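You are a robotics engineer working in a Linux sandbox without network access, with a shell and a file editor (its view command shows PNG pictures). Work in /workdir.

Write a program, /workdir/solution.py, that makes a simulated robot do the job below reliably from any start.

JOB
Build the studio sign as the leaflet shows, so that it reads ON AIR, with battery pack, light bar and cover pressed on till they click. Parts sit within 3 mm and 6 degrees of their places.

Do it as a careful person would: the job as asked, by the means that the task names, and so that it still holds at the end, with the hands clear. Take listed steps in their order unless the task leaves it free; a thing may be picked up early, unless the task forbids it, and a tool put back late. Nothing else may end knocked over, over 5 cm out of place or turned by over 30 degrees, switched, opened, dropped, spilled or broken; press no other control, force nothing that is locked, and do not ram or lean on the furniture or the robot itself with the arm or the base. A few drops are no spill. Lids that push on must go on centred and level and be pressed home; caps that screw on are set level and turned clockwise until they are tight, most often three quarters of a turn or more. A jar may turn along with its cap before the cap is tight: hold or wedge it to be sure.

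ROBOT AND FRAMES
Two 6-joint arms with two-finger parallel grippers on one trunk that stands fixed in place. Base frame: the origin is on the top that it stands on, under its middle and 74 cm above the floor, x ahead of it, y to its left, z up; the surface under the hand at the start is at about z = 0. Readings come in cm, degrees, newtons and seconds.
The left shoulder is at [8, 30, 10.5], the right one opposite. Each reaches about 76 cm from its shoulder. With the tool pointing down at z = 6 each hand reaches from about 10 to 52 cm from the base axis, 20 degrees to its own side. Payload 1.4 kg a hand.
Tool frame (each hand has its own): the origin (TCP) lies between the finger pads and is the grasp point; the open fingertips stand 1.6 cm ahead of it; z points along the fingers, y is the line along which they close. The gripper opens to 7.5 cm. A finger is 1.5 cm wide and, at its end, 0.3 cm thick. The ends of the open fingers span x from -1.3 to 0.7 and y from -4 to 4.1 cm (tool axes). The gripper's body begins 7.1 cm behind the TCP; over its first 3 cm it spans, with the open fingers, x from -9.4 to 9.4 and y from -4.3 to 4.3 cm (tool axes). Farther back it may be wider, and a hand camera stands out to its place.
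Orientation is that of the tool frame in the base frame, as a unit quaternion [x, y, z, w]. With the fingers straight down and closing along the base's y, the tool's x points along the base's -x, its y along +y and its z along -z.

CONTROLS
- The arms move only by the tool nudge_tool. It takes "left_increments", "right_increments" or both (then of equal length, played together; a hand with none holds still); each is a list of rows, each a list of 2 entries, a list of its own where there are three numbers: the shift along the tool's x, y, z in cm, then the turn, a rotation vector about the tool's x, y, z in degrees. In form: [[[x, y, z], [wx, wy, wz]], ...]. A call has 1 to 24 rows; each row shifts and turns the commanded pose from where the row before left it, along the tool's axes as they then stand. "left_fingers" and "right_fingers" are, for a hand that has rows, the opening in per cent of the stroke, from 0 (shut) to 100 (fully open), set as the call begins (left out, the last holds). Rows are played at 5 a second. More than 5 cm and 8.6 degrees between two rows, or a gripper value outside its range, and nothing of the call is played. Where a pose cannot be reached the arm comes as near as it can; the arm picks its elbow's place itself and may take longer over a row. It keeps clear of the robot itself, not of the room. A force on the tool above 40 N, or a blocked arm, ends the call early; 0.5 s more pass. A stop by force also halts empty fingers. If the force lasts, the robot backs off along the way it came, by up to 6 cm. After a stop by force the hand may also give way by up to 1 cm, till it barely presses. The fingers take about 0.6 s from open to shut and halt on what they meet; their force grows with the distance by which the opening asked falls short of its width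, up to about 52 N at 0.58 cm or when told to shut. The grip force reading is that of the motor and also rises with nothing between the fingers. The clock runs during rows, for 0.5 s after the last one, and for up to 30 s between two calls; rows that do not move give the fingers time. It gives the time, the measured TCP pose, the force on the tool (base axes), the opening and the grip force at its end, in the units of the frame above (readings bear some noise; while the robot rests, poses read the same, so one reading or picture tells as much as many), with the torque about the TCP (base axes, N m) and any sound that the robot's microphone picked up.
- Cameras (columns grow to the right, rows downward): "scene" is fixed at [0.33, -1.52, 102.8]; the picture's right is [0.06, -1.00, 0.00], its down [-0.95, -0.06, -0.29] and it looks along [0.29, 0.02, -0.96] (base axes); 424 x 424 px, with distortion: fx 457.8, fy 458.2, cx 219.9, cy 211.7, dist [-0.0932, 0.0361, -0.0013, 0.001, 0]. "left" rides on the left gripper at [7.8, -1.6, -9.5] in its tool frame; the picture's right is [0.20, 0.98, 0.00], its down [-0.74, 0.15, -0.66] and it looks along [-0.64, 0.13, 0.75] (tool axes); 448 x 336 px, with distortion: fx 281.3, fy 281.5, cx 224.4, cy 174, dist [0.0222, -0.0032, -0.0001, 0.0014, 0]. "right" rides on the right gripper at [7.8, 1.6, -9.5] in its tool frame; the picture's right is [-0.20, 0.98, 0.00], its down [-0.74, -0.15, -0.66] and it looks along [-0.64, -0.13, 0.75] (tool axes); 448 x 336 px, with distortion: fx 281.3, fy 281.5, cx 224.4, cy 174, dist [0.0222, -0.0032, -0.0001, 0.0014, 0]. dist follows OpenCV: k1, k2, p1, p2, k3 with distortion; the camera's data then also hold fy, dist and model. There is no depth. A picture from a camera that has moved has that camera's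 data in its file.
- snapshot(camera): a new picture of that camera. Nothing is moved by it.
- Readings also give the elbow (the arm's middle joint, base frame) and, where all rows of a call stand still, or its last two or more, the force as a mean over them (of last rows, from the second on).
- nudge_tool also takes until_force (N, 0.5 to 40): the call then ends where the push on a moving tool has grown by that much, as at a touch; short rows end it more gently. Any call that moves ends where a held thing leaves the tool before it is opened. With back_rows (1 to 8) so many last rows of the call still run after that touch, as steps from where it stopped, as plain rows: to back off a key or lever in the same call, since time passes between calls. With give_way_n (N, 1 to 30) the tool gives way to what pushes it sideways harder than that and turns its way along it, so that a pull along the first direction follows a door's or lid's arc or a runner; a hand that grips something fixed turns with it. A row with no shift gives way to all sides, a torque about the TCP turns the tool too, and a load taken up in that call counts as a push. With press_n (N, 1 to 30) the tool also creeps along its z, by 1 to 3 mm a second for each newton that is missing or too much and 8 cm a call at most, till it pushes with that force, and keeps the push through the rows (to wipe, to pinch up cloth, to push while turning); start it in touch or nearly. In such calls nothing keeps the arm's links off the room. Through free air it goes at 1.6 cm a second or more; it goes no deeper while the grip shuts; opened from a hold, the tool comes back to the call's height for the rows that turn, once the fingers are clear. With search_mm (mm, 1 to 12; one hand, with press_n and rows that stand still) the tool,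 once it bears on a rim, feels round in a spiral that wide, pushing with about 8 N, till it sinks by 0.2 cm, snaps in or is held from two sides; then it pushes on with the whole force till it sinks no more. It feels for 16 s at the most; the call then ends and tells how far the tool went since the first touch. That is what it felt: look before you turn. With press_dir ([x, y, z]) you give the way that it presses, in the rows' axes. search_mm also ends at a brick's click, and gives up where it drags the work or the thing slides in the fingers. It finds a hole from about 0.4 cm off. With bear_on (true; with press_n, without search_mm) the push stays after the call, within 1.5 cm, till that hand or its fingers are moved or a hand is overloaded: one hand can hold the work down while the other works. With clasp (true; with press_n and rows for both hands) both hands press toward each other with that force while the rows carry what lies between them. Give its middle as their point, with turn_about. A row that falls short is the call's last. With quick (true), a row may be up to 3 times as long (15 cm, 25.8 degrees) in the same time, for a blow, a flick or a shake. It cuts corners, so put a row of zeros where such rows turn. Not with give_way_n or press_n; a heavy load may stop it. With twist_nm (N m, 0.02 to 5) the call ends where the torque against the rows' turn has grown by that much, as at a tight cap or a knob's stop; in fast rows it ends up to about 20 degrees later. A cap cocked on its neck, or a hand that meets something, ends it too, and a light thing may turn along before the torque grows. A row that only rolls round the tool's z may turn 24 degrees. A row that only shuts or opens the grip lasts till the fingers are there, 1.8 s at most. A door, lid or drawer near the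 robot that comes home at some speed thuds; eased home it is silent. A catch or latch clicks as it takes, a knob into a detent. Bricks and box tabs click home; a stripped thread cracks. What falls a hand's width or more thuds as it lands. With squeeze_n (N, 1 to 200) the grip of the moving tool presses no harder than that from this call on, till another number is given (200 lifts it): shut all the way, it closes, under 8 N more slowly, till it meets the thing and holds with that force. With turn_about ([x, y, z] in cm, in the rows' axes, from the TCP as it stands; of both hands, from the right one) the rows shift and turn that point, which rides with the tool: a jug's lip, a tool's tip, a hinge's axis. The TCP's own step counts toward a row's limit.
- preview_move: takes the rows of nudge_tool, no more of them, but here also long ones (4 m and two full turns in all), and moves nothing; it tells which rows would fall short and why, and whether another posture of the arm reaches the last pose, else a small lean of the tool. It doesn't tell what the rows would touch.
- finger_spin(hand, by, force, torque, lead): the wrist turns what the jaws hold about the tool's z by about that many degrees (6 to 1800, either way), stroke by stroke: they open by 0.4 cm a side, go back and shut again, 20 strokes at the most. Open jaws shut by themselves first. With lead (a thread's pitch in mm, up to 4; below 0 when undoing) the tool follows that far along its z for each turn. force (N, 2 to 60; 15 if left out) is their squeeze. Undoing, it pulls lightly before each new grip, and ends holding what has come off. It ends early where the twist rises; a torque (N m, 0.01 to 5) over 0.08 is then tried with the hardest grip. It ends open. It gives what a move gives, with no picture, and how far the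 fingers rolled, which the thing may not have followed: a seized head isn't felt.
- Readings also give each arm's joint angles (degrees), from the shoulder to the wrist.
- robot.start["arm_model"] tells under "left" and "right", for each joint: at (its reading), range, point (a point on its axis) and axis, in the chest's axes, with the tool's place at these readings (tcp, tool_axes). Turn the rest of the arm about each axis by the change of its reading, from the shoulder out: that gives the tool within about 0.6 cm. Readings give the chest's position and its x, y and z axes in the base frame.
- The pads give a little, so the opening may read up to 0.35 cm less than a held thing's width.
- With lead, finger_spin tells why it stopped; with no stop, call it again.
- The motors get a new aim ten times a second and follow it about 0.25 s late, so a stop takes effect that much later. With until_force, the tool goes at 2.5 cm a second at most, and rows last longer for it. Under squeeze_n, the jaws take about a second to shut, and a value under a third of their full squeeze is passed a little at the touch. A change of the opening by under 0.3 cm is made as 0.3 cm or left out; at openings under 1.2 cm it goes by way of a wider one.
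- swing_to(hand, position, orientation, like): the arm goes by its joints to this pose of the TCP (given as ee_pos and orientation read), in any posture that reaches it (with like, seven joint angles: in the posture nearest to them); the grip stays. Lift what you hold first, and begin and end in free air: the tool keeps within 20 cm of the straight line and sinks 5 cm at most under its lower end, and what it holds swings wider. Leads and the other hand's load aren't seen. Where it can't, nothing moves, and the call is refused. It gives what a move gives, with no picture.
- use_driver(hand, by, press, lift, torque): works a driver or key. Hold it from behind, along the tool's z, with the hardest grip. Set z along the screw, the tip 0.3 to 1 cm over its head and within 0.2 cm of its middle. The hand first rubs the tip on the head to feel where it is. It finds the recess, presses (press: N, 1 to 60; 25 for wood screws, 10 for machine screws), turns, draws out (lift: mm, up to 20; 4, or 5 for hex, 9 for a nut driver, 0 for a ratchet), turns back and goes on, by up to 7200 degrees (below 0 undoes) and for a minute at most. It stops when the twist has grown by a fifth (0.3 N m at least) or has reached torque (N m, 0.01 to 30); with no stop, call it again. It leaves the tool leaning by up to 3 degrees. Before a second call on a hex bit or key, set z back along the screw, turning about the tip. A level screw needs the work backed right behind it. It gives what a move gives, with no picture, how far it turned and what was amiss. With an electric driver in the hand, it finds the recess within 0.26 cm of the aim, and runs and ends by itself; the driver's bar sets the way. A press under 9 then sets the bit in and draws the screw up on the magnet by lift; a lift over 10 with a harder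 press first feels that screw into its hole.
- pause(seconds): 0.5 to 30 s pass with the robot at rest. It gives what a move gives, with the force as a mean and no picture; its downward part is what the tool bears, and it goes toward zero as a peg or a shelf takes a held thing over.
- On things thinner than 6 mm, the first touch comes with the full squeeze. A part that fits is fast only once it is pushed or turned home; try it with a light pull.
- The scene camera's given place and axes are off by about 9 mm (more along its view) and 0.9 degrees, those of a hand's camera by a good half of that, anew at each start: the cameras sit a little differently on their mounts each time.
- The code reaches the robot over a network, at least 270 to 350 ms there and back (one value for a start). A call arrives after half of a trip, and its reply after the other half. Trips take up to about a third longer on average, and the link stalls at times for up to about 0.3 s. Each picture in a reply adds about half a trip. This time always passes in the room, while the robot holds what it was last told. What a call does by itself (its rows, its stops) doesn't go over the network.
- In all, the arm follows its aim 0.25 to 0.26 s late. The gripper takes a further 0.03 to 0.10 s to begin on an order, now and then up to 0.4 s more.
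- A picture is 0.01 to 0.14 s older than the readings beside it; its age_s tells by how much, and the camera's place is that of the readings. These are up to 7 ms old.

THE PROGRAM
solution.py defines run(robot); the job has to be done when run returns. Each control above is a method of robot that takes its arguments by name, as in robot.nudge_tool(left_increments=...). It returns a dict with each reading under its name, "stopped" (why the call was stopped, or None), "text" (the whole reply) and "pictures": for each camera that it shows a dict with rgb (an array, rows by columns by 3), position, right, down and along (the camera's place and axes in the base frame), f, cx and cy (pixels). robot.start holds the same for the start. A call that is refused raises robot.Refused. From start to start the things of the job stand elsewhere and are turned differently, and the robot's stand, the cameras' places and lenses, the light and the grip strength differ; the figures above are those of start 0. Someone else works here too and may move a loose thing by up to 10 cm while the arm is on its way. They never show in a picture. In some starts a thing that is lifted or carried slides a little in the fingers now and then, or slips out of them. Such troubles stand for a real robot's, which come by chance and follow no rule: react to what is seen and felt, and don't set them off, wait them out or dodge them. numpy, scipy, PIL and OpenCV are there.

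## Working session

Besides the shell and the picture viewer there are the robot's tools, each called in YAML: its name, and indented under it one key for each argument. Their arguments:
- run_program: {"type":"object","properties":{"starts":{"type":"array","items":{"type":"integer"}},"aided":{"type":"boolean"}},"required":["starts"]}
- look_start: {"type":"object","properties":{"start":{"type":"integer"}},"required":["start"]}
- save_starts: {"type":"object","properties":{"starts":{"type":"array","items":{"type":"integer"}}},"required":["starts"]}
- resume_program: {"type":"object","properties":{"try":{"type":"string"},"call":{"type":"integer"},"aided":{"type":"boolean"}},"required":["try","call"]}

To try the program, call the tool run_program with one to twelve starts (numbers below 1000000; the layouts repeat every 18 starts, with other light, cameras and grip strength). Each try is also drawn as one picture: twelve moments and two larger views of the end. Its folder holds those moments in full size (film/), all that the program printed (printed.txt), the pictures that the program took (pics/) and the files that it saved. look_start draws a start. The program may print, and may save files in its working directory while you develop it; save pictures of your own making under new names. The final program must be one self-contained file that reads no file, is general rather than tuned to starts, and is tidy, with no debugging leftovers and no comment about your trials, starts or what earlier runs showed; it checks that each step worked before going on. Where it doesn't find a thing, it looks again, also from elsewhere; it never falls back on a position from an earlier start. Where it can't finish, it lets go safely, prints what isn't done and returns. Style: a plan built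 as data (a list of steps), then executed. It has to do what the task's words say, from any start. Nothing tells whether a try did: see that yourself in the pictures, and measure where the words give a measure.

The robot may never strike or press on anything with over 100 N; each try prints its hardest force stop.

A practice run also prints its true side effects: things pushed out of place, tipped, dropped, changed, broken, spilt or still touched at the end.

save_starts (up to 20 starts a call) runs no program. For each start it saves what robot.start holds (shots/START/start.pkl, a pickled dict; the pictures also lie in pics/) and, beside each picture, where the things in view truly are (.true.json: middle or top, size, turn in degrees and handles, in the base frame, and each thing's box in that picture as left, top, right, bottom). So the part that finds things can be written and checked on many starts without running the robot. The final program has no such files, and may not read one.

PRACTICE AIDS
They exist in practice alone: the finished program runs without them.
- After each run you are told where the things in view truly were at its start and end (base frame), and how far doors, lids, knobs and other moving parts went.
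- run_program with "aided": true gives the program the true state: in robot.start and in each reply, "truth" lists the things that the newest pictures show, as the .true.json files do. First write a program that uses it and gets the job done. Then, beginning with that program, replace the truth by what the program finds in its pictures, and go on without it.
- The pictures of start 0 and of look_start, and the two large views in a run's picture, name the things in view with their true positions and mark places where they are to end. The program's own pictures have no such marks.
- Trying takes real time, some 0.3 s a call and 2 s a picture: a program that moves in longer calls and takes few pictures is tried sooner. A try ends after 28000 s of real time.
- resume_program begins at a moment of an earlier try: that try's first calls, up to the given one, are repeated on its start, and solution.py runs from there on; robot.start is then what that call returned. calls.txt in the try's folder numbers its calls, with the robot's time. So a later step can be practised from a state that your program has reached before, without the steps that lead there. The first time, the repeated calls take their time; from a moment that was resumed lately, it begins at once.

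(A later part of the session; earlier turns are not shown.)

```bash
cd /workdir; cat src/i_eyes.py src/j_plan.py
```

```text
# ---------------------------------------------------------------- looking

def corners(obstacle):
    T, half = obstacle
    return apply(T, lattice(*[(-h, h) for h in half]))


def ramp(values, no, yes):
    return np.clip(2 * (values - no) / (yes - no) - 1, -1, 1)


def tints(rgb):
    """Warmth, greenness and lightness, on a log scale."""
    r, g, b = np.moveaxis(np.log(rgb + 4), -1, 0)
    return np.stack([r - b, g - (r + b) / 2, (r + g + b) / 3], -1)


def find_board(view):
    """The pose, in the frame of the view, of the board: in any light the coolest large thing. None if it is not seen."""
    xs, ys = np.arange(-5, 80, 0.5), np.arange(-85, 85, 0.5)
    pixels = view.project(lattice(xs, ys, [BOARD_TOP])).reshape(len(xs), len(ys), 2)
    (warm, green, _), shown = np.moveaxis(view.lookup(tints(view.rgb), pixels), -1, 0), view.lookup(view.free, pixels)
    blue = np.minimum(ramp(warm - np.percentile(warm[shown], 6), 0.36, 0.16), ramp(green, -0.2, -0.1))
    top_view = (blue * shown).astype(np.float32)
    best = (1500, None)
    for turn in range(-20, 21, 2):
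        local = lattice(np.arange(-22, 22.1, 0.5), np.arange(-42, 42.1, 0.5), [0]) @ rot(Z, turn)
        beyond = (np.abs(local[:, :2]) - BOARD_HALF).max(1)
        plinth = (np.abs(local[:, :2] - (PLINTH_X, 0)) < PLINTH_HALF).all(1)
        template = np.where(plinth, -1, np.where(beyond < 0, 1, -1.0 * (beyond < 3))).reshape(89, 169)
        match = cv2.matchTemplate(top_view, template.astype(np.float32), cv2.TM_CCORR)
        i, j = np.unravel_index(match.argmax(), match.shape)
        if match[i, j] > best[0]:
            best = (match[i, j], pose(rot(Z, turn), (xs[i] + 22, ys[j] + 42, 0)))
    return best[1]


def tool_orientations():
    return np.array([rot(Z, turn) @ rot(Y, pitch) @ rot(X, roll) @ DOWN
                     for turn in range(0, 360, 15) for pitch in range(-42, 43, 12) for roll in range(-40, 41, 20)])


ORIENTATIONS = tool_orientations()
SURPRISE = np.diag([0.2, 0.2, 0.2, 0.25, 0.25, 0.25]) ** 2


class Eyes:
    """Takes pictures, ties them to the site and finds places to look from."""

    def __init__(self, robot, world):
        self.robot, self.world = robot, world
        self.scene_pose = None

    def picture(self, camera):
        return View(self.robot.snapshot(camera=camera)["pictures"][camera], camera)

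    def occluders(self, skip=()):
        return [(SITE, np.eye(4))] + [(part.shape, part.pose) for part in self.world.standing(skip)] + [
            (arm.part.shape, arm.pose() @ arm.hold) for arm in self.world.arms.values()
            if arm.part is not None and arm.part not in skip]

    def hide_arms(self, view, arms, grow):
        for arm in arms:
            boxes = arm.boxes()
            hulls = [apply(arm.pose(), hull) for hull in finger_hulls(arm.opening)]
            view.free = view.free & ~cover(view, hulls + [corners(b) for b in boxes[:4] + boxes[7:]], grow)

    def hidden_by(self, arm, q):
        """The share of the table before the robot that an arm would hide from the scene camera."""
        table = lattice(np.arange(14, 56, 3), np.arange(-45, 46, 3), [1])
        return screened(arm.boxes(q), table, np.array(self.robot.start["pictures"]["scene"]["position"])).mean()

    def match_site(self, view, pivot, covariance):
        others = self.occluders()[1:]
        return match_edges(lambda motion: edge_samples([view], SITE, np.eye(4), [(shape, motion @ T) for shape, T in others],
                                                       motion), pivot, covariance)

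    def find_site(self):
        """Finds the board in the scene picture, and from it where the robot stands."""
        view = self.picture("scene")
        self.hide_arms(view, self.world.arms.values(), 4)
        board = find_board(view)
        if board is None:
            raise Trouble("the work board is not to be seen")
        given = view.T
        view.T = inv(board) @ given
        motion, _, fit = self.match_site(view, np.zeros(3), np.diag([1, 1, 0.7, 0.7, 0.7, 1.5]) ** 2)
        view.T = inv(motion) @ view.T
        if fit.mean() < 0.3:
            raise Trouble("the work board is not clearly seen")
        self.scene_pose = view.T
        turn = rot(Z, rotvec(given[:3, :3] @ view.T[:3, :3].T)[2])
        self.world.calibration.stand = inv(pose(turn, (given[:3, 3] - turn @ view.T[:3, 3]) * (1, 1, 0)))
        return view

    def scene(self):
        view = self.picture("scene")
        view.T = self.scene_pose
        self.hide_arms(view, self.world.arms.values(), 2)
        return view

    def calibrate_mount(self, arm):
        shots = []
        for opening in (4.5, 2.0, STROKE):
            arm.fingers(opening)
            shots.append((self.picture(arm.side), arm.opening))
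        arm.mount, fit = fit_mount(arm.side, shots)
        return fit

    def look(self, arm):
        """A picture of the arm's camera, placed by the edges of the site, which also calibrates the arm."""
        view = self.picture(arm.side)
        arm.note(inverse(arm.side, view.T @ inv(nominal_mount(arm.side))))
        view.arm = arm
        view.T = arm.pose() @ arm.mount
        view.free = view.frame & ~gripper_mask(view, arm.mount, arm.opening)
        self.hide_arms(view, [self.world.other(arm)], 2)
        self.register(view)
        return view

    def register(self, view):
        """Learns from the site's edges in a view where its arm really is. A poor match calls for a wider search."""
        arm, calibration = view.arm, self.world.calibration
        pivot, doubt = arm.pose()[:3, 3], calibration.uncertainty(arm.side, arm.q, arm.pose()[:3, 3])
        spread = doubt + SURPRISE
        motion, samples, fit = self.match_site(view, pivot, spread)
        view.fit = 0
        if len(fit) > 250 and fit.mean() < 0.6:
            wider = self.match_site(view, pivot, spread + 25 * SURPRISE)
            if wider[2].mean() > max(0.62, fit.mean() + 0.1):
                motion, samples, fit = wider
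                spread = spread + 25 * SURPRISE
                calibration.forget(arm.side)
        if len(fit) < 20 or fit.mean() < (0.45 if np.trace(doubt[:3, :3]) < 1 else 0.62):
            return
        _, points, tangents = samples[0]
        axis = np.abs(tangents).argmax(1)
        sound = np.array([fit[axis == k].sum() > 3 + 0.33 * (axis == k).sum() for k in range(3)])[axis]
        if sound.sum() >= max(15, len(sound) / 2):
            _, H, g, _ = fit_motion([(view, points[sound], tangents[sound])], pivot, spread, (2, 2), motion)
            calibration.learn(arm.side, arm.q, pivot, H, -g)
            view.T, view.fit = arm.pose() @ arm.mount, fit.mean()

    def fit_part(self, part, place, views, covariance):
        """The pose near place that best suits the views, and how well it does (0 to 1).

        A row of lamps looks much the same when it is a whole lamp further on, so the nearest such pose is taken.
        """
        others = self.occluders([part])
        motion, _, fit = match_edges(lambda motion: edge_samples(views, part.shape, place, others, motion),
                                     apply(place, part.middle), covariance)
        lamps_off = 0 if part.lamps is None else round((inv(place) @ motion @ place)[0, 3] / LAMP_PITCH)
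        return motion @ place @ shift(-lamps_off * LAMP_PITCH, 0, 0), fit.mean()

    def measure_held(self, arm, views, slack):
        """Where the part sits in the hand, and how well that suits the views; slack is how far (cm) it may have slid."""
        tool, hold = arm.pose(), arm.grasp.between_pads(arm.hold)
        lever = apply(hold, arm.part.middle) - (0, 0, 0.5)
        spread = np.diag([slack, 0.04, slack, 0.5, 1 + 8 * slack, 0.5]) ** 2
        J = np.kron(np.eye(2), tool[:3, :3]) @ np.block([[np.eye(3), np.radians(np.cross(np.eye(3), lever)).T],
                                                         [np.zeros((3, 3)), np.eye(3)]])
        place, fit = self.fit_part(arm.part, tool @ hold, views, J @ spread @ J.T)
        return inv(tool) @ place, fit

    def in_sight(self, eye, points, skip=(), screens=()):
        """The share of the points that nothing known hides from the eye."""
        hidden = screened(list(screens) + self.world.surroundings, points, eye)
        for shape, T in self.occluders(skip):
            hidden |= shape.hides(T, points, eye)
        return 1 - hidden.mean()

    def vantages(self, arms, points, distance, dislike, skip=(), keep_clear=()):
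        """Arms and postures that show the points, the best first; dislike rates lines of sight (unit vectors, n by 3)."""
        target, found = np.mean(points, 0), []
        for arm in arms:
            obstacles = self.world.obstacles() + self.world.rooted(self.world.other(arm)) + grown(keep_clear, self.world.berth())
            costs, postures = [], []
            for scale, column, row in lattice((0.75, 1, 1.25, 1.6, 2.1), (-0.2, 0, 0.2), (-0.18, -0.38)):
                sight = ORIENTATIONS @ arm.mount[:3, :3] @ unit((column, row, 1))
                T = np.tile(np.eye(4), (len(sight), 1, 1))
                T[:, :3, :3] = ORIENTATIONS
                T[:, :3, 3] = target - scale * distance * sight - ORIENTATIONS @ arm.mount[:3, 3]
                q = arm.joints(T)
                usable = (leeway(q) > 3) & (T[:, 2, 3] > ABOVE_LOOSE_THINGS + 1.6)
                local = ((points - T[:, None, :3, 3]) @ ORIENTATIONS - arm.mount[:3, 3]) @ arm.mount[:3, :3]
                u, v = local[..., 0] / local[..., 2], local[..., 1] / local[..., 2]
                framed = (np.abs(u) < 0.72) & (v > -0.56) & ((v < -0.06) | (np.abs(u) < 0.15) & (v < 0.3))
                cost = (dislike(sight) + 2.5 * abs(math.log(scale)) + 2 * abs(column) + 4 * (1 - framed.mean(1))
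                        + np.linalg.norm((q - arm.q) * JOINT_LEVER, axis=1) / 80 + self.world.disfavour(sight) / 2
                        + np.maximum(0, q[:, 0] - 50) * np.maximum(0, -q[:, 1]) / 250)
                costs.append(cost[usable])
                postures.append(q[usable])
            costs, postures = np.concatenate(costs), np.vstack(postures)
            mine = []
            for batch in np.array_split(np.argsort(costs), 1 + len(costs) // 200):
                if not len(batch) or len(mine) >= 12 and costs[batch[0]] > sorted(c for c, _, _ in mine)[4] or len(mine) > 80:
                    break
                centres, radii, T = self.world.balls(arm, postures[batch], STROKE)
                room = self.world.room(arm, postures[batch], STROKE, obstacles)
                for k in np.flatnonzero(((centres[..., 2] - radii).min(1) > ABOVE_LOOSE_THINGS)
                                        & (room > self.world.margin(arm, postures[batch[0]]) + 0.3)):
                    q = postures[batch[k]]
                    if all(np.abs(q - other).max() > 10 for _, _, other in mine):
                        seen = self.in_sight(apply(T[k], arm.mount[:3, 3]), points, skip, keep_clear)
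                        mine.append((costs[batch[k]] + 6 * (1 - seen), arm, q))
            found += mine
        return [(arm, q) for _, arm, q in sorted(found, key=lambda option: option[0])]

    def go_to_see(self, arms, points, distance, dislike, skip=(), keep_clear=()):
        """Takes one of the arms, which must be empty, to where it sees the points well; None if none can get there."""
        tried = []
        for arm, q in self.vantages(arms, points, distance, dislike, skip, keep_clear):
            if len(tried) < 4 and all(other is not arm or np.abs(q - before).max() > 20 for other, before in tried):
                tried.append((arm, q))
                path = self.world.way(arm, q, 0 if keep_clear else 2)
                if path:
                    self.world.go_along(arm, path)
                    if arm.opening < STROKE - 0.4:
                        arm.fingers(STROKE)
                    return arm
        return None


# ---------------------------------------------------------------- choosing hands and grasps

LIFT, RELEASE_GAP = 3.0, 1.0
APPROACH_GAP = 2.4
PICK_STYLES = ((APPROACH_GAP, 0, 0), (1.3, 0, 1.5), (1.3, 6, 5), (1.3, -6, 5), (1.2, 12, 10), (1.2, -12, 10),
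               (1.6, 20, 17), (1.6, -20, 17))
ATTITUDES = [np.eye(3)] + [rot(axis, angle) for axis in (X, Y) for angle in (-90, 90)]
MEETING_TURNS = Rotation.random(1500, random_state=1).as_matrix()
MEETING_PLACES = lattice((24, 31), (-9, 0, 9), (21, 28))


def stand_off(part, grasp):
    """How far the hand goes back from a grasp until its fingertips are well clear of the part."""
    return apply(inv(grasp.T), part.shape.corners)[:, 2].min().clip(-4.5, 0) * -1 + 3.6


class Option:
    """One way of doing a move, with its cost."""

    def __init__(self, cost, arm, grasp, **details):
        self.cost, self.arm, self.grasp, self.lean = cost, arm, grasp, np.eye(4)
        self.__dict__.update(details)


def cheapest(options):
    return min(options, key=lambda option: option.cost, default=None)


class Planner:
    """Works out which hand takes a part, how, and whether it must be set down or handed over on its way."""

    def __init__(self, world):
        self.world = world
        self.rooted = None

    def strain(self, arm, tools):
        """A cost for each run of tool poses (..., k, 4, 4); infinite where one is out of reach."""
        q = arm.joints(tools)
        spare = np.fmin(leeway(q), 1 + (q[..., 2] - JOINT_LOW[2]) / 2).min(-1)
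        return np.where(spare > 2, 12 / np.maximum(spare, 2), np.inf)

    def tightness(self, arm, tools, opening, obstacles):
        """A cost for poses that lead away from a part, the first of them at the part; infinite where one collides."""
        centres, radii, _ = self.world.balls(arm, arm.joints(tools), opening)
        radii = radii + 0.4 * (radii > 1.5)
        obstacles = obstacles + self.rooted[self.world.other(arm).side]
        room = np.minimum(clearance(centres, radii, obstacles, 2), self.world.own_clearance(arm, centres, radii))
        return math.inf if room.min() < 0.1 or room[-1] < 0.4 else 1.2 / (room[1:].min() + 0.15)

    def ways_in(self, part, grasp, place, lean=np.eye(4)):
        back = stand_off(part, grasp)
        return np.array([place @ grasp.T @ lean @ shift(0, 0, -d) for d in (0, 1, (1 + back) / 2, back)])

    def pick(self, arm, part, grasp, place, obstacles, styles):
        """The grasp as an option, with a narrower opening or a sideways lean if the room calls for it."""
        if (place @ grasp.T)[2, 2] > -0.3:
            return None
        best = None
        for extra, angle, penalty in styles:
            if best and grasp.cost + penalty > best.cost:
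                break
            opening = min(STROKE, grasp.width + extra)
            lean = turn_at(rot(X, angle), FINGERTIP) @ shift(0, 0, -opening / 2 * math.sin(math.radians(abs(angle))))
            tools = self.ways_in(part, grasp, place, lean)
            cost = grasp.cost + penalty + self.strain(arm, np.vstack([tools, [shift(0, 0, LIFT) @ tools[0]]]))
            if np.isfinite(cost):
                cost += self.tightness(arm, tools, opening, obstacles)
            if cost < (best.cost if best else math.inf):
                best = Option(cost, arm, grasp, opening=opening, lean=lean)
        return best

    def put(self, arm, part, grasp, place, rise, obstacles):
        """The cost of lowering the part onto a place from rise above it, letting go and drawing back."""
        down = np.array([shift(0, 0, h) @ place @ grasp.T for h in (0, 1, rise / 2, rise)])
        away = self.ways_in(part, grasp, place)
        cost = grasp.cost + self.strain(arm, np.vstack([down, away]))
        if np.isfinite(cost):
            cost += max(0, arm.drag(down[-1]) - 8) / 2
        for tools, opening in ((away, grasp.width + RELEASE_GAP), (down, grasp.width)):
            if np.isfinite(cost):
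                cost += self.tightness(arm, tools, opening, obstacles) / 2
        return cost

    def survey(self):
        self.rooted = {side: self.world.rooted(arm) for side, arm in self.world.arms.items()}

    def picks(self, part, place, grasps, styles=PICK_STYLES):
        self.survey()
        obstacles = self.world.obstacles([part])
        found = [self.pick(arm, part, grasp, place, obstacles, styles) for arm in self.world.arms.values() for grasp in grasps]
        return [option for option in found if option]

    def seatings(self, part, holds=None):
        obstacles = self.world.obstacles([part])
        holds = holds or [(arm, grasp) for arm in self.world.arms.values() for grasp in part.grasps]
        found = [cheapest(Option(self.put(arm, part, grasp, seat, part.depth + 2, obstacles) + 1.5 * grasp.cost,
                                 arm, grasp, seat=seat) for seat in part.seats)
                 for arm, grasp in holds if grasp.T[2, 2] < -0.3]
        return [option for option in found if np.isfinite(option.cost)]

    def spots(self, part, attitude):
        """Free places on the board or the table for the part, turned about the vertical from an attitude."""
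        resting = pose(attitude) @ shift(-part.middle)
        resting[2, 3] -= apply(resting, part.shape.corners)[:, 2].min()
        reach = np.linalg.norm(apply(resting, part.shape.corners)[:, :2], axis=1).max()
        points = lattice(np.arange(-24, 12, 2.5), np.arange(-32, 33, 2.5))
        beyond = (np.abs(points) - BOARD_HALF).max(1)
        points = np.column_stack([points, np.where(beyond < 0, BOARD_TOP, 0)])[np.abs(beyond) > min(reach, 3.5) + 0.7]
        turns = np.array([pose(rot(Z, turn)) for turn in range(0, 360, 20)])
        places = np.array([shift(point) @ turns for point in points]).reshape(-1, 4, 4)
        feeler = np.unique(np.round(apply(resting, part.balls[:, :3]) * (1, 1, 0) / 1.5) * 1.5, axis=0) + (0, 0, 2.4)
        centres = feeler @ places[:, :3, :3].transpose(0, 2, 1) + places[:, None, :3, 3]
        obstacles = [b for b in self.world.obstacles([part]) if b is not BOARD]
        return places[clearance(centres, np.full(len(feeler), 2.3), obstacles) > 0] @ resting

    def relay(self, part, firsts, lasts, attitude=np.eye(3)):
        """The best of the first holds for setting the part down so that one of the last holds can take it up."""
        places, obstacles = self.spots(part, attitude), self.world.obstacles([part])
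        firsts, lasts = [sorted((o for o in options if attitude[2] @ o.grasp.T[:3, 2] < -0.3), key=lambda o: o.cost)[:14]
                         for options in (firsts, lasts)]
        if not (len(places) and firsts and lasts):
            return None
        tables = [np.array([o.cost + self.strain(o.arm, (places @ o.grasp.T @ shift(0, 0, -2))[:, None]) for o in options])
                  for options in (firsts, lasts)]
        hope = tables[0].min(0) + tables[1].min(0) + self.world.disfavour(places[:, :3, 0]) / 2
        best = None
        for k in np.argsort(hope)[:60]:
            if not hope[k] < (best.cost - 1.5 if best else math.inf):
                break
            first = cheapest(Option(firsts[i].cost + self.put(firsts[i].arm, part, firsts[i].grasp, places[k], LIFT, obstacles),
                                    firsts[i].arm, firsts[i].grasp) for i in np.argsort(tables[0][:, k])[:3])
            onward = [(lasts[i].cost, self.pick(lasts[i].arm, part, lasts[i].grasp, places[k], obstacles, PICK_STYLES[:1]))
                      for i in np.argsort(tables[1][:, k])[:3]]
            cost = first.cost + min([c + option.cost for c, option in onward if option], default=math.inf)
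            if cost < (best.cost if best else math.inf):
                best = Option(cost, first.arm, first.grasp, move="set down", place=places[k])
        return best

    def hand_gap(self, part, giver, taker):
        """The least gap between two hands on one part, while the one comes and the other leaves."""
        def hand(option, extra, back):
            return carried(option.grasp.T @ shift(0, 0, -back), gripper_balls(option.arm.mount, option.grasp.width + extra))

        holding, taking = hand(giver, 0, 0), hand(taker, 0, 0)
        return min([ball_gap(holding, hand(taker, APPROACH_GAP, back)) for back in (0, 2.5)]
                   + [ball_gap(taking, hand(giver, RELEASE_GAP, back)) for back in (0, 2.5)])

    def meeting(self, part, giver, taker, places, hope, obstacles):
        """The first of the places where both arms are clear of each other and of the room."""
        for k in np.argsort(hope)[:25]:
            if np.isinf(hope[k]):
                break
            tools = [self.ways_in(part, o.grasp, places[k])[[0, -1]] for o in (giver, taker)]
            if np.isinf(self.strain(giver.arm, tools[0]) + self.strain(taker.arm, tools[1])):
                continue
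            postures = [o.arm.joints(T) for o, T in zip((giver, taker), tools)]
            links = [link_boxes(self.world.calibration.forward(o.arm.side, q[0])[1]) for o, q in zip((giver, taker), postures)]
            if all(self.world.room(o.arm, q, o.grasp.width + 2, obstacles + other + grown(other[-1:], self.world.berth() - 1)).min() > 2.5
                   for o, q, other in zip((giver, taker), postures, links[::-1])):
                return k
        return None

    def hand_over(self, part, givers, takers):
        """The best pair of holds, and a place in the air where the part can go from the one to the other.

        The cameras should look down there, away from the leaflet and the wall, which are as white as the letters.
        """
        places = np.tile(np.eye(4), (len(MEETING_PLACES), len(MEETING_TURNS), 1, 1))
        places[..., :3, :3] = MEETING_TURNS
        places[..., :3, 3] = MEETING_PLACES[:, None] - MEETING_TURNS @ part.middle
        places = (self.world.calibration.base() @ places).reshape(-1, 4, 4)
        obstacles, tables, best = self.world.obstacles([part]), {}, None

        def table(option):
            if option not in tables:
                tools = places @ option.grasp.T
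                sight = tools[:, :3, :3] @ unit(FINGERTIP + Z - option.arm.mount[:3, 3])
                tables[option] = (self.strain(option.arm, tools[:, None]) + (1 + tools[:, 2, 2]) ** 2
                                  + 4 * np.maximum(0, sight @ unit(X + Z) + 0.35))
            return tables[option]

        pairs = sorted(((a.cost + b.cost, a, b) for a in givers for b in takers if a.arm is not b.arm), key=lambda p: p[0])
        for cost, giver, taker in pairs[:1500]:
            if best and cost + 3 > best.cost:
                break
            between = self.hand_gap(part, giver, taker)
            if between > 0.5:
                hope = table(giver) + table(taker) + self.world.disfavour(places[:, :3, 0])
                cost += 2 / between
                if cost + hope.min() < (best.cost if best else math.inf):
                    k = self.meeting(part, giver, taker, places, hope, obstacles)
                    if k is not None and cost + hope[k] < (best.cost if best else math.inf):
                        best = Option(cost + hope[k], giver.arm, giver.grasp, move="hand over", place=places[k], taker=taker)
        return best

    def onward_holds(self, part, seatings):
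        """All holds from which one more transfer should lead to a hold for seating."""
        found = []
        for arm in self.world.arms.values():
            takers = sorted((s for s in seatings if s.arm is not arm), key=lambda s: s.cost)[:6]
            for grasp in part.grasps:
                option = Option(grasp.cost + 4, arm, grasp)
                hand = carried(grasp.T, gripper_balls(arm.mount, grasp.width + RELEASE_GAP))
                if (grasp.T[2, 2] < -0.6 and (hand[:, 2] - hand[:, 3]).min() > 0.2
                        or any(self.hand_gap(part, option, taker) > 0.6 for taker in takers)):
                    found.append(option)
        return found

    def next_move(self, part, holds):
        """Of the holds that the part may be in, the best, with what to do next: seat, set down or hand over."""
        self.survey()
        seatings = self.seatings(part)
        options = [Option(hold.cost + s.cost, s.arm, s.grasp, move="seat", seat=s.seat) for hold in holds
                   for s in ([s for s in seatings if (s.arm, s.grasp) == (hold.arm, hold.grasp)]
                             if hold.grasp in part.grasps else self.seatings(part, [(hold.arm, hold.grasp)]))]

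        def consider(search, effort, lasts, *more):
            if holds and lasts and (cheapest(holds).cost + cheapest(lasts).cost + effort + 2
                                    < min([option.cost for option in options], default=math.inf)):
                option = search(part, holds, lasts, *more)
                if option:
                    option.cost += effort
                    options.append(option)

        consider(self.relay, 4, seatings * (not part.tall))
        consider(self.hand_over, 3, seatings)
        if not options:
            onward = self.onward_holds(part, seatings)
            consider(self.relay, 4, onward, max(ATTITUDES, key=lambda R: R[2] @ part.pose[2, :3]))
            consider(self.hand_over, 3, onward)
        if not options:
            raise Trouble(f"no way to take the {part.name} to its place")
        return cheapest(options)
```

```bash
cd /workdir; cat src/k_find.py
```

```text
# ---------------------------------------------------------------- finding the parts

LEVEL = np.diag([0.35, 0.35, 0.08, 0.6, 0.6, 6]) ** 2
PROPPED = np.diag([0.5, 0.5, 0.5, 4, 4, 4]) ** 2
IN_SLOT = np.diag([0.06, 0.06, 0.4, 1.5, 1.5, 1]) ** 2
VIEW_ERROR = np.diag([0.12, 0.12, 0.12, 0.5, 0.5, 0.5]) ** 2
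PATCH_MERIT, CLEAR_LEAD, CLEAR_EDGES, SIDES_TO_TRY = 0.09, 2.5, 0.45, 4
OVERVIEWS = lattice((-22, -4, 12), (-30, -10, 10, 28, 44), [1])


def ground(points):
    """The height of the table, the board or the plinth under points."""
    on_plinth = (np.abs(points[..., :2] - (PLINTH_X, 0)) < PLINTH_HALF).all(-1)
    return np.where(on_plinth, PLINTH_TOP, BOARD_TOP * (np.abs(points[..., :2]) < BOARD_HALF).all(-1))


def skin(view, part, T, spot):
    """The nearest point of the part's body in each small patch of the picture round a spot, and its paint.

    The metal bar mirrors what is round it, so only its upper face counts.
    """
    points, paint, eye = apply(T, part.body), part.paint, view.T[:3, 3]
    if part.lamps is not None:
        above = part.body + part.grain * T[2, :3]
        upper = ((above < part.shape.low) | (above > part.shape.high)).any(1)
        points, paint = points[upper], paint[upper]
    order = np.linalg.norm(points - eye, axis=1).argsort()
    patches = np.floor(view.project(points[order]) * np.linalg.norm(spot - eye) / (1.5 * part.grain * view.f))
    nearest = order[np.unique(patches @ (1, 1e5), return_index=True)[1]]
    return points[nearest], paint[nearest]


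def painted(view, points, paint):
    """How much the picture looks like the paint at each of the points."""
    return view.lookup(view.likeness, view.project(points), paint)


def glow(view, part, T, others):
    """Whether the face that should carry the part's lamps shows them (1), does not (-1) or cannot be seen (0)."""
    if part.lamps is None or T[:3, 2] @ unit(view.T[:3, 3] - T[:3, 3]) < 0.4:
        return 0
    face = apply(T, part.lamps)
    face = face[view.sees(face) & ~np.any([shape.hides(place, face, view.T[:3, 3]) for shape, place in others], 0)]
    if len(face) < 250:
        return 0
    share = (painted(view, face, YELLOW) > 0).mean()
    return min(ramp(share, 0.01, 0.06), ramp(share, 0.6, 0.4))


def lamps_right(view, part, T, others):
    """The pose, turned upside down if that is how the lamps show."""
    return max((T, T @ part.upside_down), key=lambda place: glow(view, part, place, others))


class Guess:
    """A pose that a part may be in, near a spot, and how well it suits the last view that it was held against."""

    def __init__(self, part, T, spot=None):
        self.part, self.T = part, T
        self.spot = apply(T, part.middle) if spot is None else spot
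        self.doubt, self.merit, self.edges, self.colour, self.shown = PROPPED, 0, 0, 0, 0

    def fitted(self, view, others, doubt, thorough=False):
        """A new guess, moved onto the edges in the view as far as the doubt allows."""
        part, pivot, T = self.part, apply(self.T, self.part.middle), lamps_right(view, self.part, self.T, others)
        if view.arm:
            doubt = doubt + view.arm.calibration.uncertainty(view.arm.side, view.arm.q, pivot)

        def sampler(motion):
            return edge_samples([view], part.shape, T, others, motion)

        if thorough:
            motion = match_edges(sampler, pivot, doubt)[0]
        else:
            reaches = [r for r in (8, 6, 4, 4) if r < 0.5 * view.f / np.linalg.norm(pivot - view.T[:3, 3])]
            motion = fit_motion(sampler(np.eye(4)), pivot, doubt, reaches + [3, 3])[0]
        motion, H, _, fit = fit_motion(sampler(motion), pivot, doubt, (2, 2), motion)
        step, prior = untwist(motion, pivot), np.linalg.inv(doubt)
        guess = Guess(part, motion @ T, self.spot).rated(view, others)
        guess.doubt = np.linalg.inv(prior + H / 8) + VIEW_ERROR
        guess.edges = fit.sum() / max(len(fit), 20)
        guess.merit += 0.5 * part.grain * (fit - 0.4).sum() - 0.08 * step @ prior @ step
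        return guess

    def rated(self, view, others):
        """Rates the guess by the colours alone."""
        part, eye = self.part, view.T[:3, 3]
        points, paint = skin(view, part, self.T, self.spot)
        shown = view.sees(points) & ~np.any([shape.hides(T, points, eye) for shape, T in others], 0)
        colours, self.shown = painted(view, points, paint) * shown, shown.mean()
        lit = glow(view, part, self.T, others)
        self.colour = 1 if lit > 0.8 else colours.sum() / max(np.count_nonzero(colours), 15)
        self.merit = PATCH_MERIT * colours.sum() + 2 * lit
        return self

    def faces(self, view):
        """How squarely the view shows the side that tells how the part is turned."""
        return abs(self.T[:3, :3] @ self.part.face @ unit(apply(self.T, self.part.middle) - view.T[:3, 3]))

    def sound(self):
        return self.edges > 0.35 and self.colour > 0.25 and self.edges + self.colour / 3 > 0.66


def rough_guesses(view, part, spot, reach, each):
    """For each way of resting, so many different poses near a spot whose paint suits the picture best."""
    steps = 1.5 * part.grain * np.arange(-(reach // (1.5 * part.grain)), reach // (1.5 * part.grain) + 1)
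    places = lattice(spot[0] + steps, spot[1] + steps, [0])
    places[:, 2] = ground(places)
    middle, found = places[len(places) // 2], []
    for rest in part.rests:
        guesses = []
        for turn in range(0, 180 if len(part.symmetries) > 1 and abs(rest[2, 2]) > 0.9 else 360, 4 if part.long else 10):
            T = pose(rot(Z, turn)) @ rest
            points, paint = skin(view, part, shift(middle) @ T, spot)
            scores = painted(view, points - middle + places[:, None], paint).sum(1)
            guesses.append(Guess(part, shift(places[scores.argmax()]) @ T, spot))
            guesses[-1].merit = PATCH_MERIT * scores.max()
        found += best_of(guesses, each)
    return found


def best_of(guesses, count):
    """The best guesses that are not alike."""
    kept = []
    for guess in sorted(guesses, key=lambda guess: -guess.merit):
        if len(kept) < count and all(guess.part is not other.part or guess.part.apart(guess.T, other.T) > 1.2 for other in kept):
            kept.append(guess)
    return kept


class Finder:
    """Finds loose parts by their colour and tells them apart by their shape."""

    def __init__(self, world, eyes):
        self.world, self.eyes = world, eyes
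        self.blues = {"scene": [], "left": [], "right": []}

    def study(self, view, sought):
        """Rates every pixel for each paint, from -1 to 1, but no higher than 0 where something else is known to be."""
        on_board = cover(view, [corners(BOARD)[1::2] * (0.97, 0.99, 1)], 0) & ~cover(view, [corners(PLINTH)], 3)
        tint = tints(view.rgb)
        samples = tint[on_board & view.free]
        if len(samples) > 2000:
            self.blues[view.camera].append(np.median(samples[samples[:, 0] < np.percentile(samples[:, 0], 15) + 0.2], 0))
        board = np.median(self.blues[view.camera] or sum(self.blues.values(), []), 0)
        warm, green, light = np.moveaxis(tint - board, -1, 0)
        grey = np.minimum.reduce([ramp(warm, 0.18, 0.36), ramp(warm - 0.25 * on_board, 0.8, 0.66), ramp(abs(green), 0.16, 0.08)])
        likeness = np.stack([np.minimum(grey, ramp(light, -0.8, -0.4)), ramp(green, 0.15, 0.35),
                             np.maximum(np.minimum(grey, ramp(light, 0.2, -0.2)), ramp(light, -0.5, -0.9)),
                             ramp(green, -0.2, -0.45), np.minimum(ramp(green, 0.04, 0.14), ramp(warm, 0.4, 0.6))], -1)
        feet = [(self.world.calibration.base() @ T, half) for T, half in FEET]
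        known = cover(view, [corners(b) for b in self.world.surroundings + feet]
                      + [[(*xy, PLINTH_TOP) for xy in slot] for slot in SLOTS], 1)
        known |= cover(view, [corners(b) for b in HOLDERS], 1) & (light < 0.5)
        for colour in range(YELLOW):
            alike = [apply(part.pose, part.shape.corners) for part in self.world.standing(sought) if colour in part.paint]
            likeness[(known | cover(view, alike, 1)) & (likeness[..., colour] > 0), colour] = 0
        view.likeness, view.bright = (likeness * view.free[..., None]).astype(np.float32), light > 0.3
        return view

    def find_leaflet(self, view):
        """Finds the leaflet on its easel behind the board; if it does not show, its whole row is kept out of."""
        self.world.surroundings = list(NEIGHBOURS)
        self.study(view, [])
        across = np.arange(-LEAFLET_HALF - 3, LEAFLET_HALF + 3.1, 0.25)
        strip = apply(LEAFLET, lattice([0], across, (0.6, 1.2, 1.8, 2.4)))
        weights = np.repeat(np.where(np.abs(across) < LEAFLET_HALF, 1, -1), 4)
        places = np.arange(-15, 15, 0.25)
        scores = painted(view, strip + places[:, None, None] * Y, WHITE) @ weights / len(weights)
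        y, half = (places[scores.argmax()], LEAFLET_HALF + 0.4) if scores.max() > 0.4 else (0, LEAFLET_HALF + 9)
        self.world.surroundings.append(box((-0.3, y - half, 0), (15, y + half, 30), LEAFLET))

    def patches(self, view, parts):
        """The middles of the patches of the parts' colour that nothing known accounts for, the largest first."""
        part, size = parts[0], 4 if view.arm else 2
        mask = (self.study(view, parts).likeness[..., part.colour] > 0) & (view.bright | (part.colour != WHITE))
        labels, count = ndimage.label(ndimage.binary_opening(mask, np.ones((size, size))), np.ones((3, 3)))
        height = np.mean([apply(rest, part.middle)[2] for rest in part.rests]) + BOARD_TOP
        found = []
        for label in range(1, count + 1):
            points = view.at_height(np.argwhere(labels == label)[:, ::-1], height)
            spot, length = points.mean(0), np.linalg.norm(np.ptp(points, axis=0))
            area = len(points) * (np.linalg.norm(spot - view.T[:3, 3]) / view.f) ** 2
            if (area > 4 and length > 7 if part.long else area > 0.8 and length < 16) and self.world.on_bench(spot):
                found.append((area, spot))
        return [spot for _, spot in sorted(found, key=lambda patch: -patch[0])]

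    def identify(self, view, sought, hint):
        """The best guesses for what a close view shows where the hint is."""
        others, parts = self.eyes.occluders(sought), self.kin(hint.part)
        rough = [guess for part in parts for guess in rough_guesses(view, part, hint.spot, 2.5, 4)]
        seats = [Guess(part, part.seats[0] @ turn, hint.spot) for part in parts for turn in (np.eye(4), HALF_TURN)
                 if np.linalg.norm(apply(part.seats[0], part.middle) - hint.spot) < 4]
        level = best_of([guess.fitted(view, others, LEVEL) for guess in rough + [hint]]
                        + [guess.fitted(view, others, IN_SLOT) for guess in seats], 8)
        propped = [guess.fitted(view, others, PROPPED, rank < 3) for rank, guess in enumerate([hint] + level)]
        for guess in propped:
            guess.merit -= 1
        return best_of(level + propped, 2)

    def close_view(self, hint, parts, sights=()):
        """A view of the telling side of what the hint suggests, along another line than the sights; None if out of reach."""
        part, T = hint.part, hint.T

        def dislike(sight):
            return (12 * (np.abs(sight @ T[:3, :3] @ part.face) - 0.77) ** 2 + 4 * (sight @ T[:3, 0]) ** 2
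                    + sum(4 * np.exp(-((sight - old) ** 2).sum(1) / 0.25) for old in sights))

        arm = self.eyes.go_to_see(self.world.free_arms(), apply(T, part.shape.corners), 26 if part.long else 16, dislike, parts)
        return arm and self.study(self.eyes.look(arm), parts)

    def inspect(self, part, T, parts):
        """Looks at what seems to be the part, or another of the parts, from more sides if need be, and notes what it is."""
        hint, sights, best, credit = Guess(part, T), [], None, 0
        for _ in range(SIDES_TO_TRY):
            view = self.close_view(hint, parts, sights)
            if view is None:
                break
            sights.append(unit(hint.spot - view.T[:3, 3]))
            first, *rest = self.identify(view, parts, hint)
            print('   inspect', view.arm.side, '%.2f' % view.fit, hint.spot, *[describe(g) for g in (first, *rest)], 'f%.2f' % first.faces(view))  #DBG
            clear = min(1, first.edges / CLEAR_EDGES, (first.merit - max([guess.merit for guess in rest], default=0)) / CLEAR_LEAD)
            if first.faces(view) < 0.45 or view.sees(apply(first.T, first.part.shape.corners)).sum() < 7:
                clear /= 4
            if first.sound() and first.shown > 0.4 and clear > credit:
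                best, credit = first, clear
            if credit == 1 or first.colour < 0:
                break
            if first.colour > 0.3:
                hint = Guess(first.part, first.T)
        if best and (best.part.doubt is None or credit >= best.part.credit):
            for other in self.kin(part):
                if other.pose is not None and np.linalg.norm(apply(other.pose, other.middle) - apply(best.T, best.part.middle)) < 1.2:
                    other.lose(other.pose)
            best.part.pose, best.part.doubt, best.part.credit = best.T, best.doubt, credit
            print('  found', best.part.name, 'credit %.2f' % credit, off_truth(best.part, best.T))  #DBG

    def sight(self, part, view):
        """Corrects the pose of a known part by a close view."""
        guess = Guess(part, part.pose).fitted(self.study(view, [part]), self.eyes.occluders([part]), part.doubt + LEVEL / 2, True)
        print('   sight', '%.2f' % view.fit, describe(guess), untwist(guess.T @ inv(part.pose), guess.spot), off_truth(part, guess.T))  #DBG
        if guess.edges < 0.4 or guess.colour < (0.2 if guess.faces(view) > 0.3 else -1) or gap(guess.T, part.pose)[1] > 25:
            part.doubt = None
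            raise Trouble(f"the {part.name} is not as it was")
        part.pose, part.doubt = guess.T, guess.doubt
        return part.pose

    def confirm(self, part):
        """Looks whether a part that has been let go stands in its slot, the right way round."""
        seat, others = part.seats[0], self.eyes.occluders([part])
        part.doubt = None
        view = self.close_view(Guess(part, seat), [part])
        if view:
            guess, *rest = best_of([Guess(part, seat @ turn).fitted(view, others, IN_SLOT, True) for turn in (np.eye(4), HALF_TURN)], 2)
            print('  confirm', view.arm.side, '%.2f' % view.fit, *[describe(g) for g in (guess, *rest)], untwist(guess.T @ inv(seat), seat[:3, 3]), 'apart %.2f' % part.apart(guess.T, seat), off_truth(part, seat))  #DBG
            if guess.sound():
                part.pose, part.doubt = guess.T, guess.doubt
        if not part.is_home():
            part.doubt = None
            self.locate(part)

    def review(self):
        """Looks from above whether the loose parts are still where they were, and finds again those that are not."""
        loose = [part for part in self.world.standing() if not part.seated]
        view = self.study(self.eyes.scene(), loose)
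        for part in loose:
            guess = Guess(part, part.pose).rated(view, self.eyes.occluders([part]))
            if guess.shown > 0.4 and guess.colour < -0.6 and (guess.faces(view) > 0.3 or not part.tall):
                print('  gone', describe(guess), off_truth(part, part.pose))  #DBG
                part.doubt = None
        for part in loose:
            self.locate(part)

    def outlooks(self, near):
        """Views to search, with ever more effort: from above as things are, with the arms aside, then from the hands."""
        yield self.eyes.scene()
        self.world.park()
        yield self.eyes.scene()
        for place in sorted(OVERVIEWS, key=lambda place: np.linalg.norm(place - near)):
            arm = self.eyes.go_to_see(self.world.free_arms(), place + lattice((-6, 6), (-9, 9), [0]), 32,
                                      lambda sight: 6 * (1 + sight[:, 2]))
            if arm:
                yield self.eyes.look(arm)
                yield self.eyes.scene()

    def kin(self, part):
        """The loose parts that look like this one from afar."""
        return [other for other in self.world.parts.values()
                if (other.colour, other.long) == (part.colour, part.long) and not (other.seated or self.world.holder(other))]

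    def missing(self, part):
        return [other for other in self.kin(part) if not other.is_known()]

    def search(self, view, part, tried):
        """Inspects all in a view that looks like the part; no spot is tried more than twice."""
        done = []
        while self.missing(part):
            parts = self.missing(part)
            spots = [spot for spot in self.patches(view, parts)
                     if sum(np.linalg.norm((spot - old)[:2]) < 1.5 for old in tried + done) < 2]
            if not spots:
                return
            done.append(spots[0])
            tried.append(spots[0])
            rough = [guess for some in parts for guess in rough_guesses(view, some, spots[0], 5 if part.long else 2, 1)]
            hint = best_of(rough, 1)[0]
            if hint.merit > 1.5:
                self.inspect(hint.part, hint.T, parts)

    def locate(self, part):
        """Makes sure that the part's pose is known from a close look. Letters that turn up on the way are noted too.

        A doubtful find is taken only when some more searching has brought nothing better.
        """
        if part.doubt is None and part.pose is not None:
            self.inspect(part, part.pose, [part])
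        if part.is_known():
            return
        if part.doubt is None:
            part.lose(part.last_pose if part.pose is None else part.pose)
        tried = []
        for count, view in enumerate(self.outlooks(np.zeros(3) if part.last_pose is None else part.last_pose[:3, 3])):
            self.search(view, part, tried)
            if count == 1 and part.doubt is None and part.last_pose is not None:
                self.inspect(part, part.last_pose, self.missing(part))
            if part.is_known() or part.doubt is not None and count > 6 * self.world.failures:
                break
        if part.doubt is None:
            raise Trouble(f"the {part.name} is nowhere to be seen")
        part.credit = 1
```

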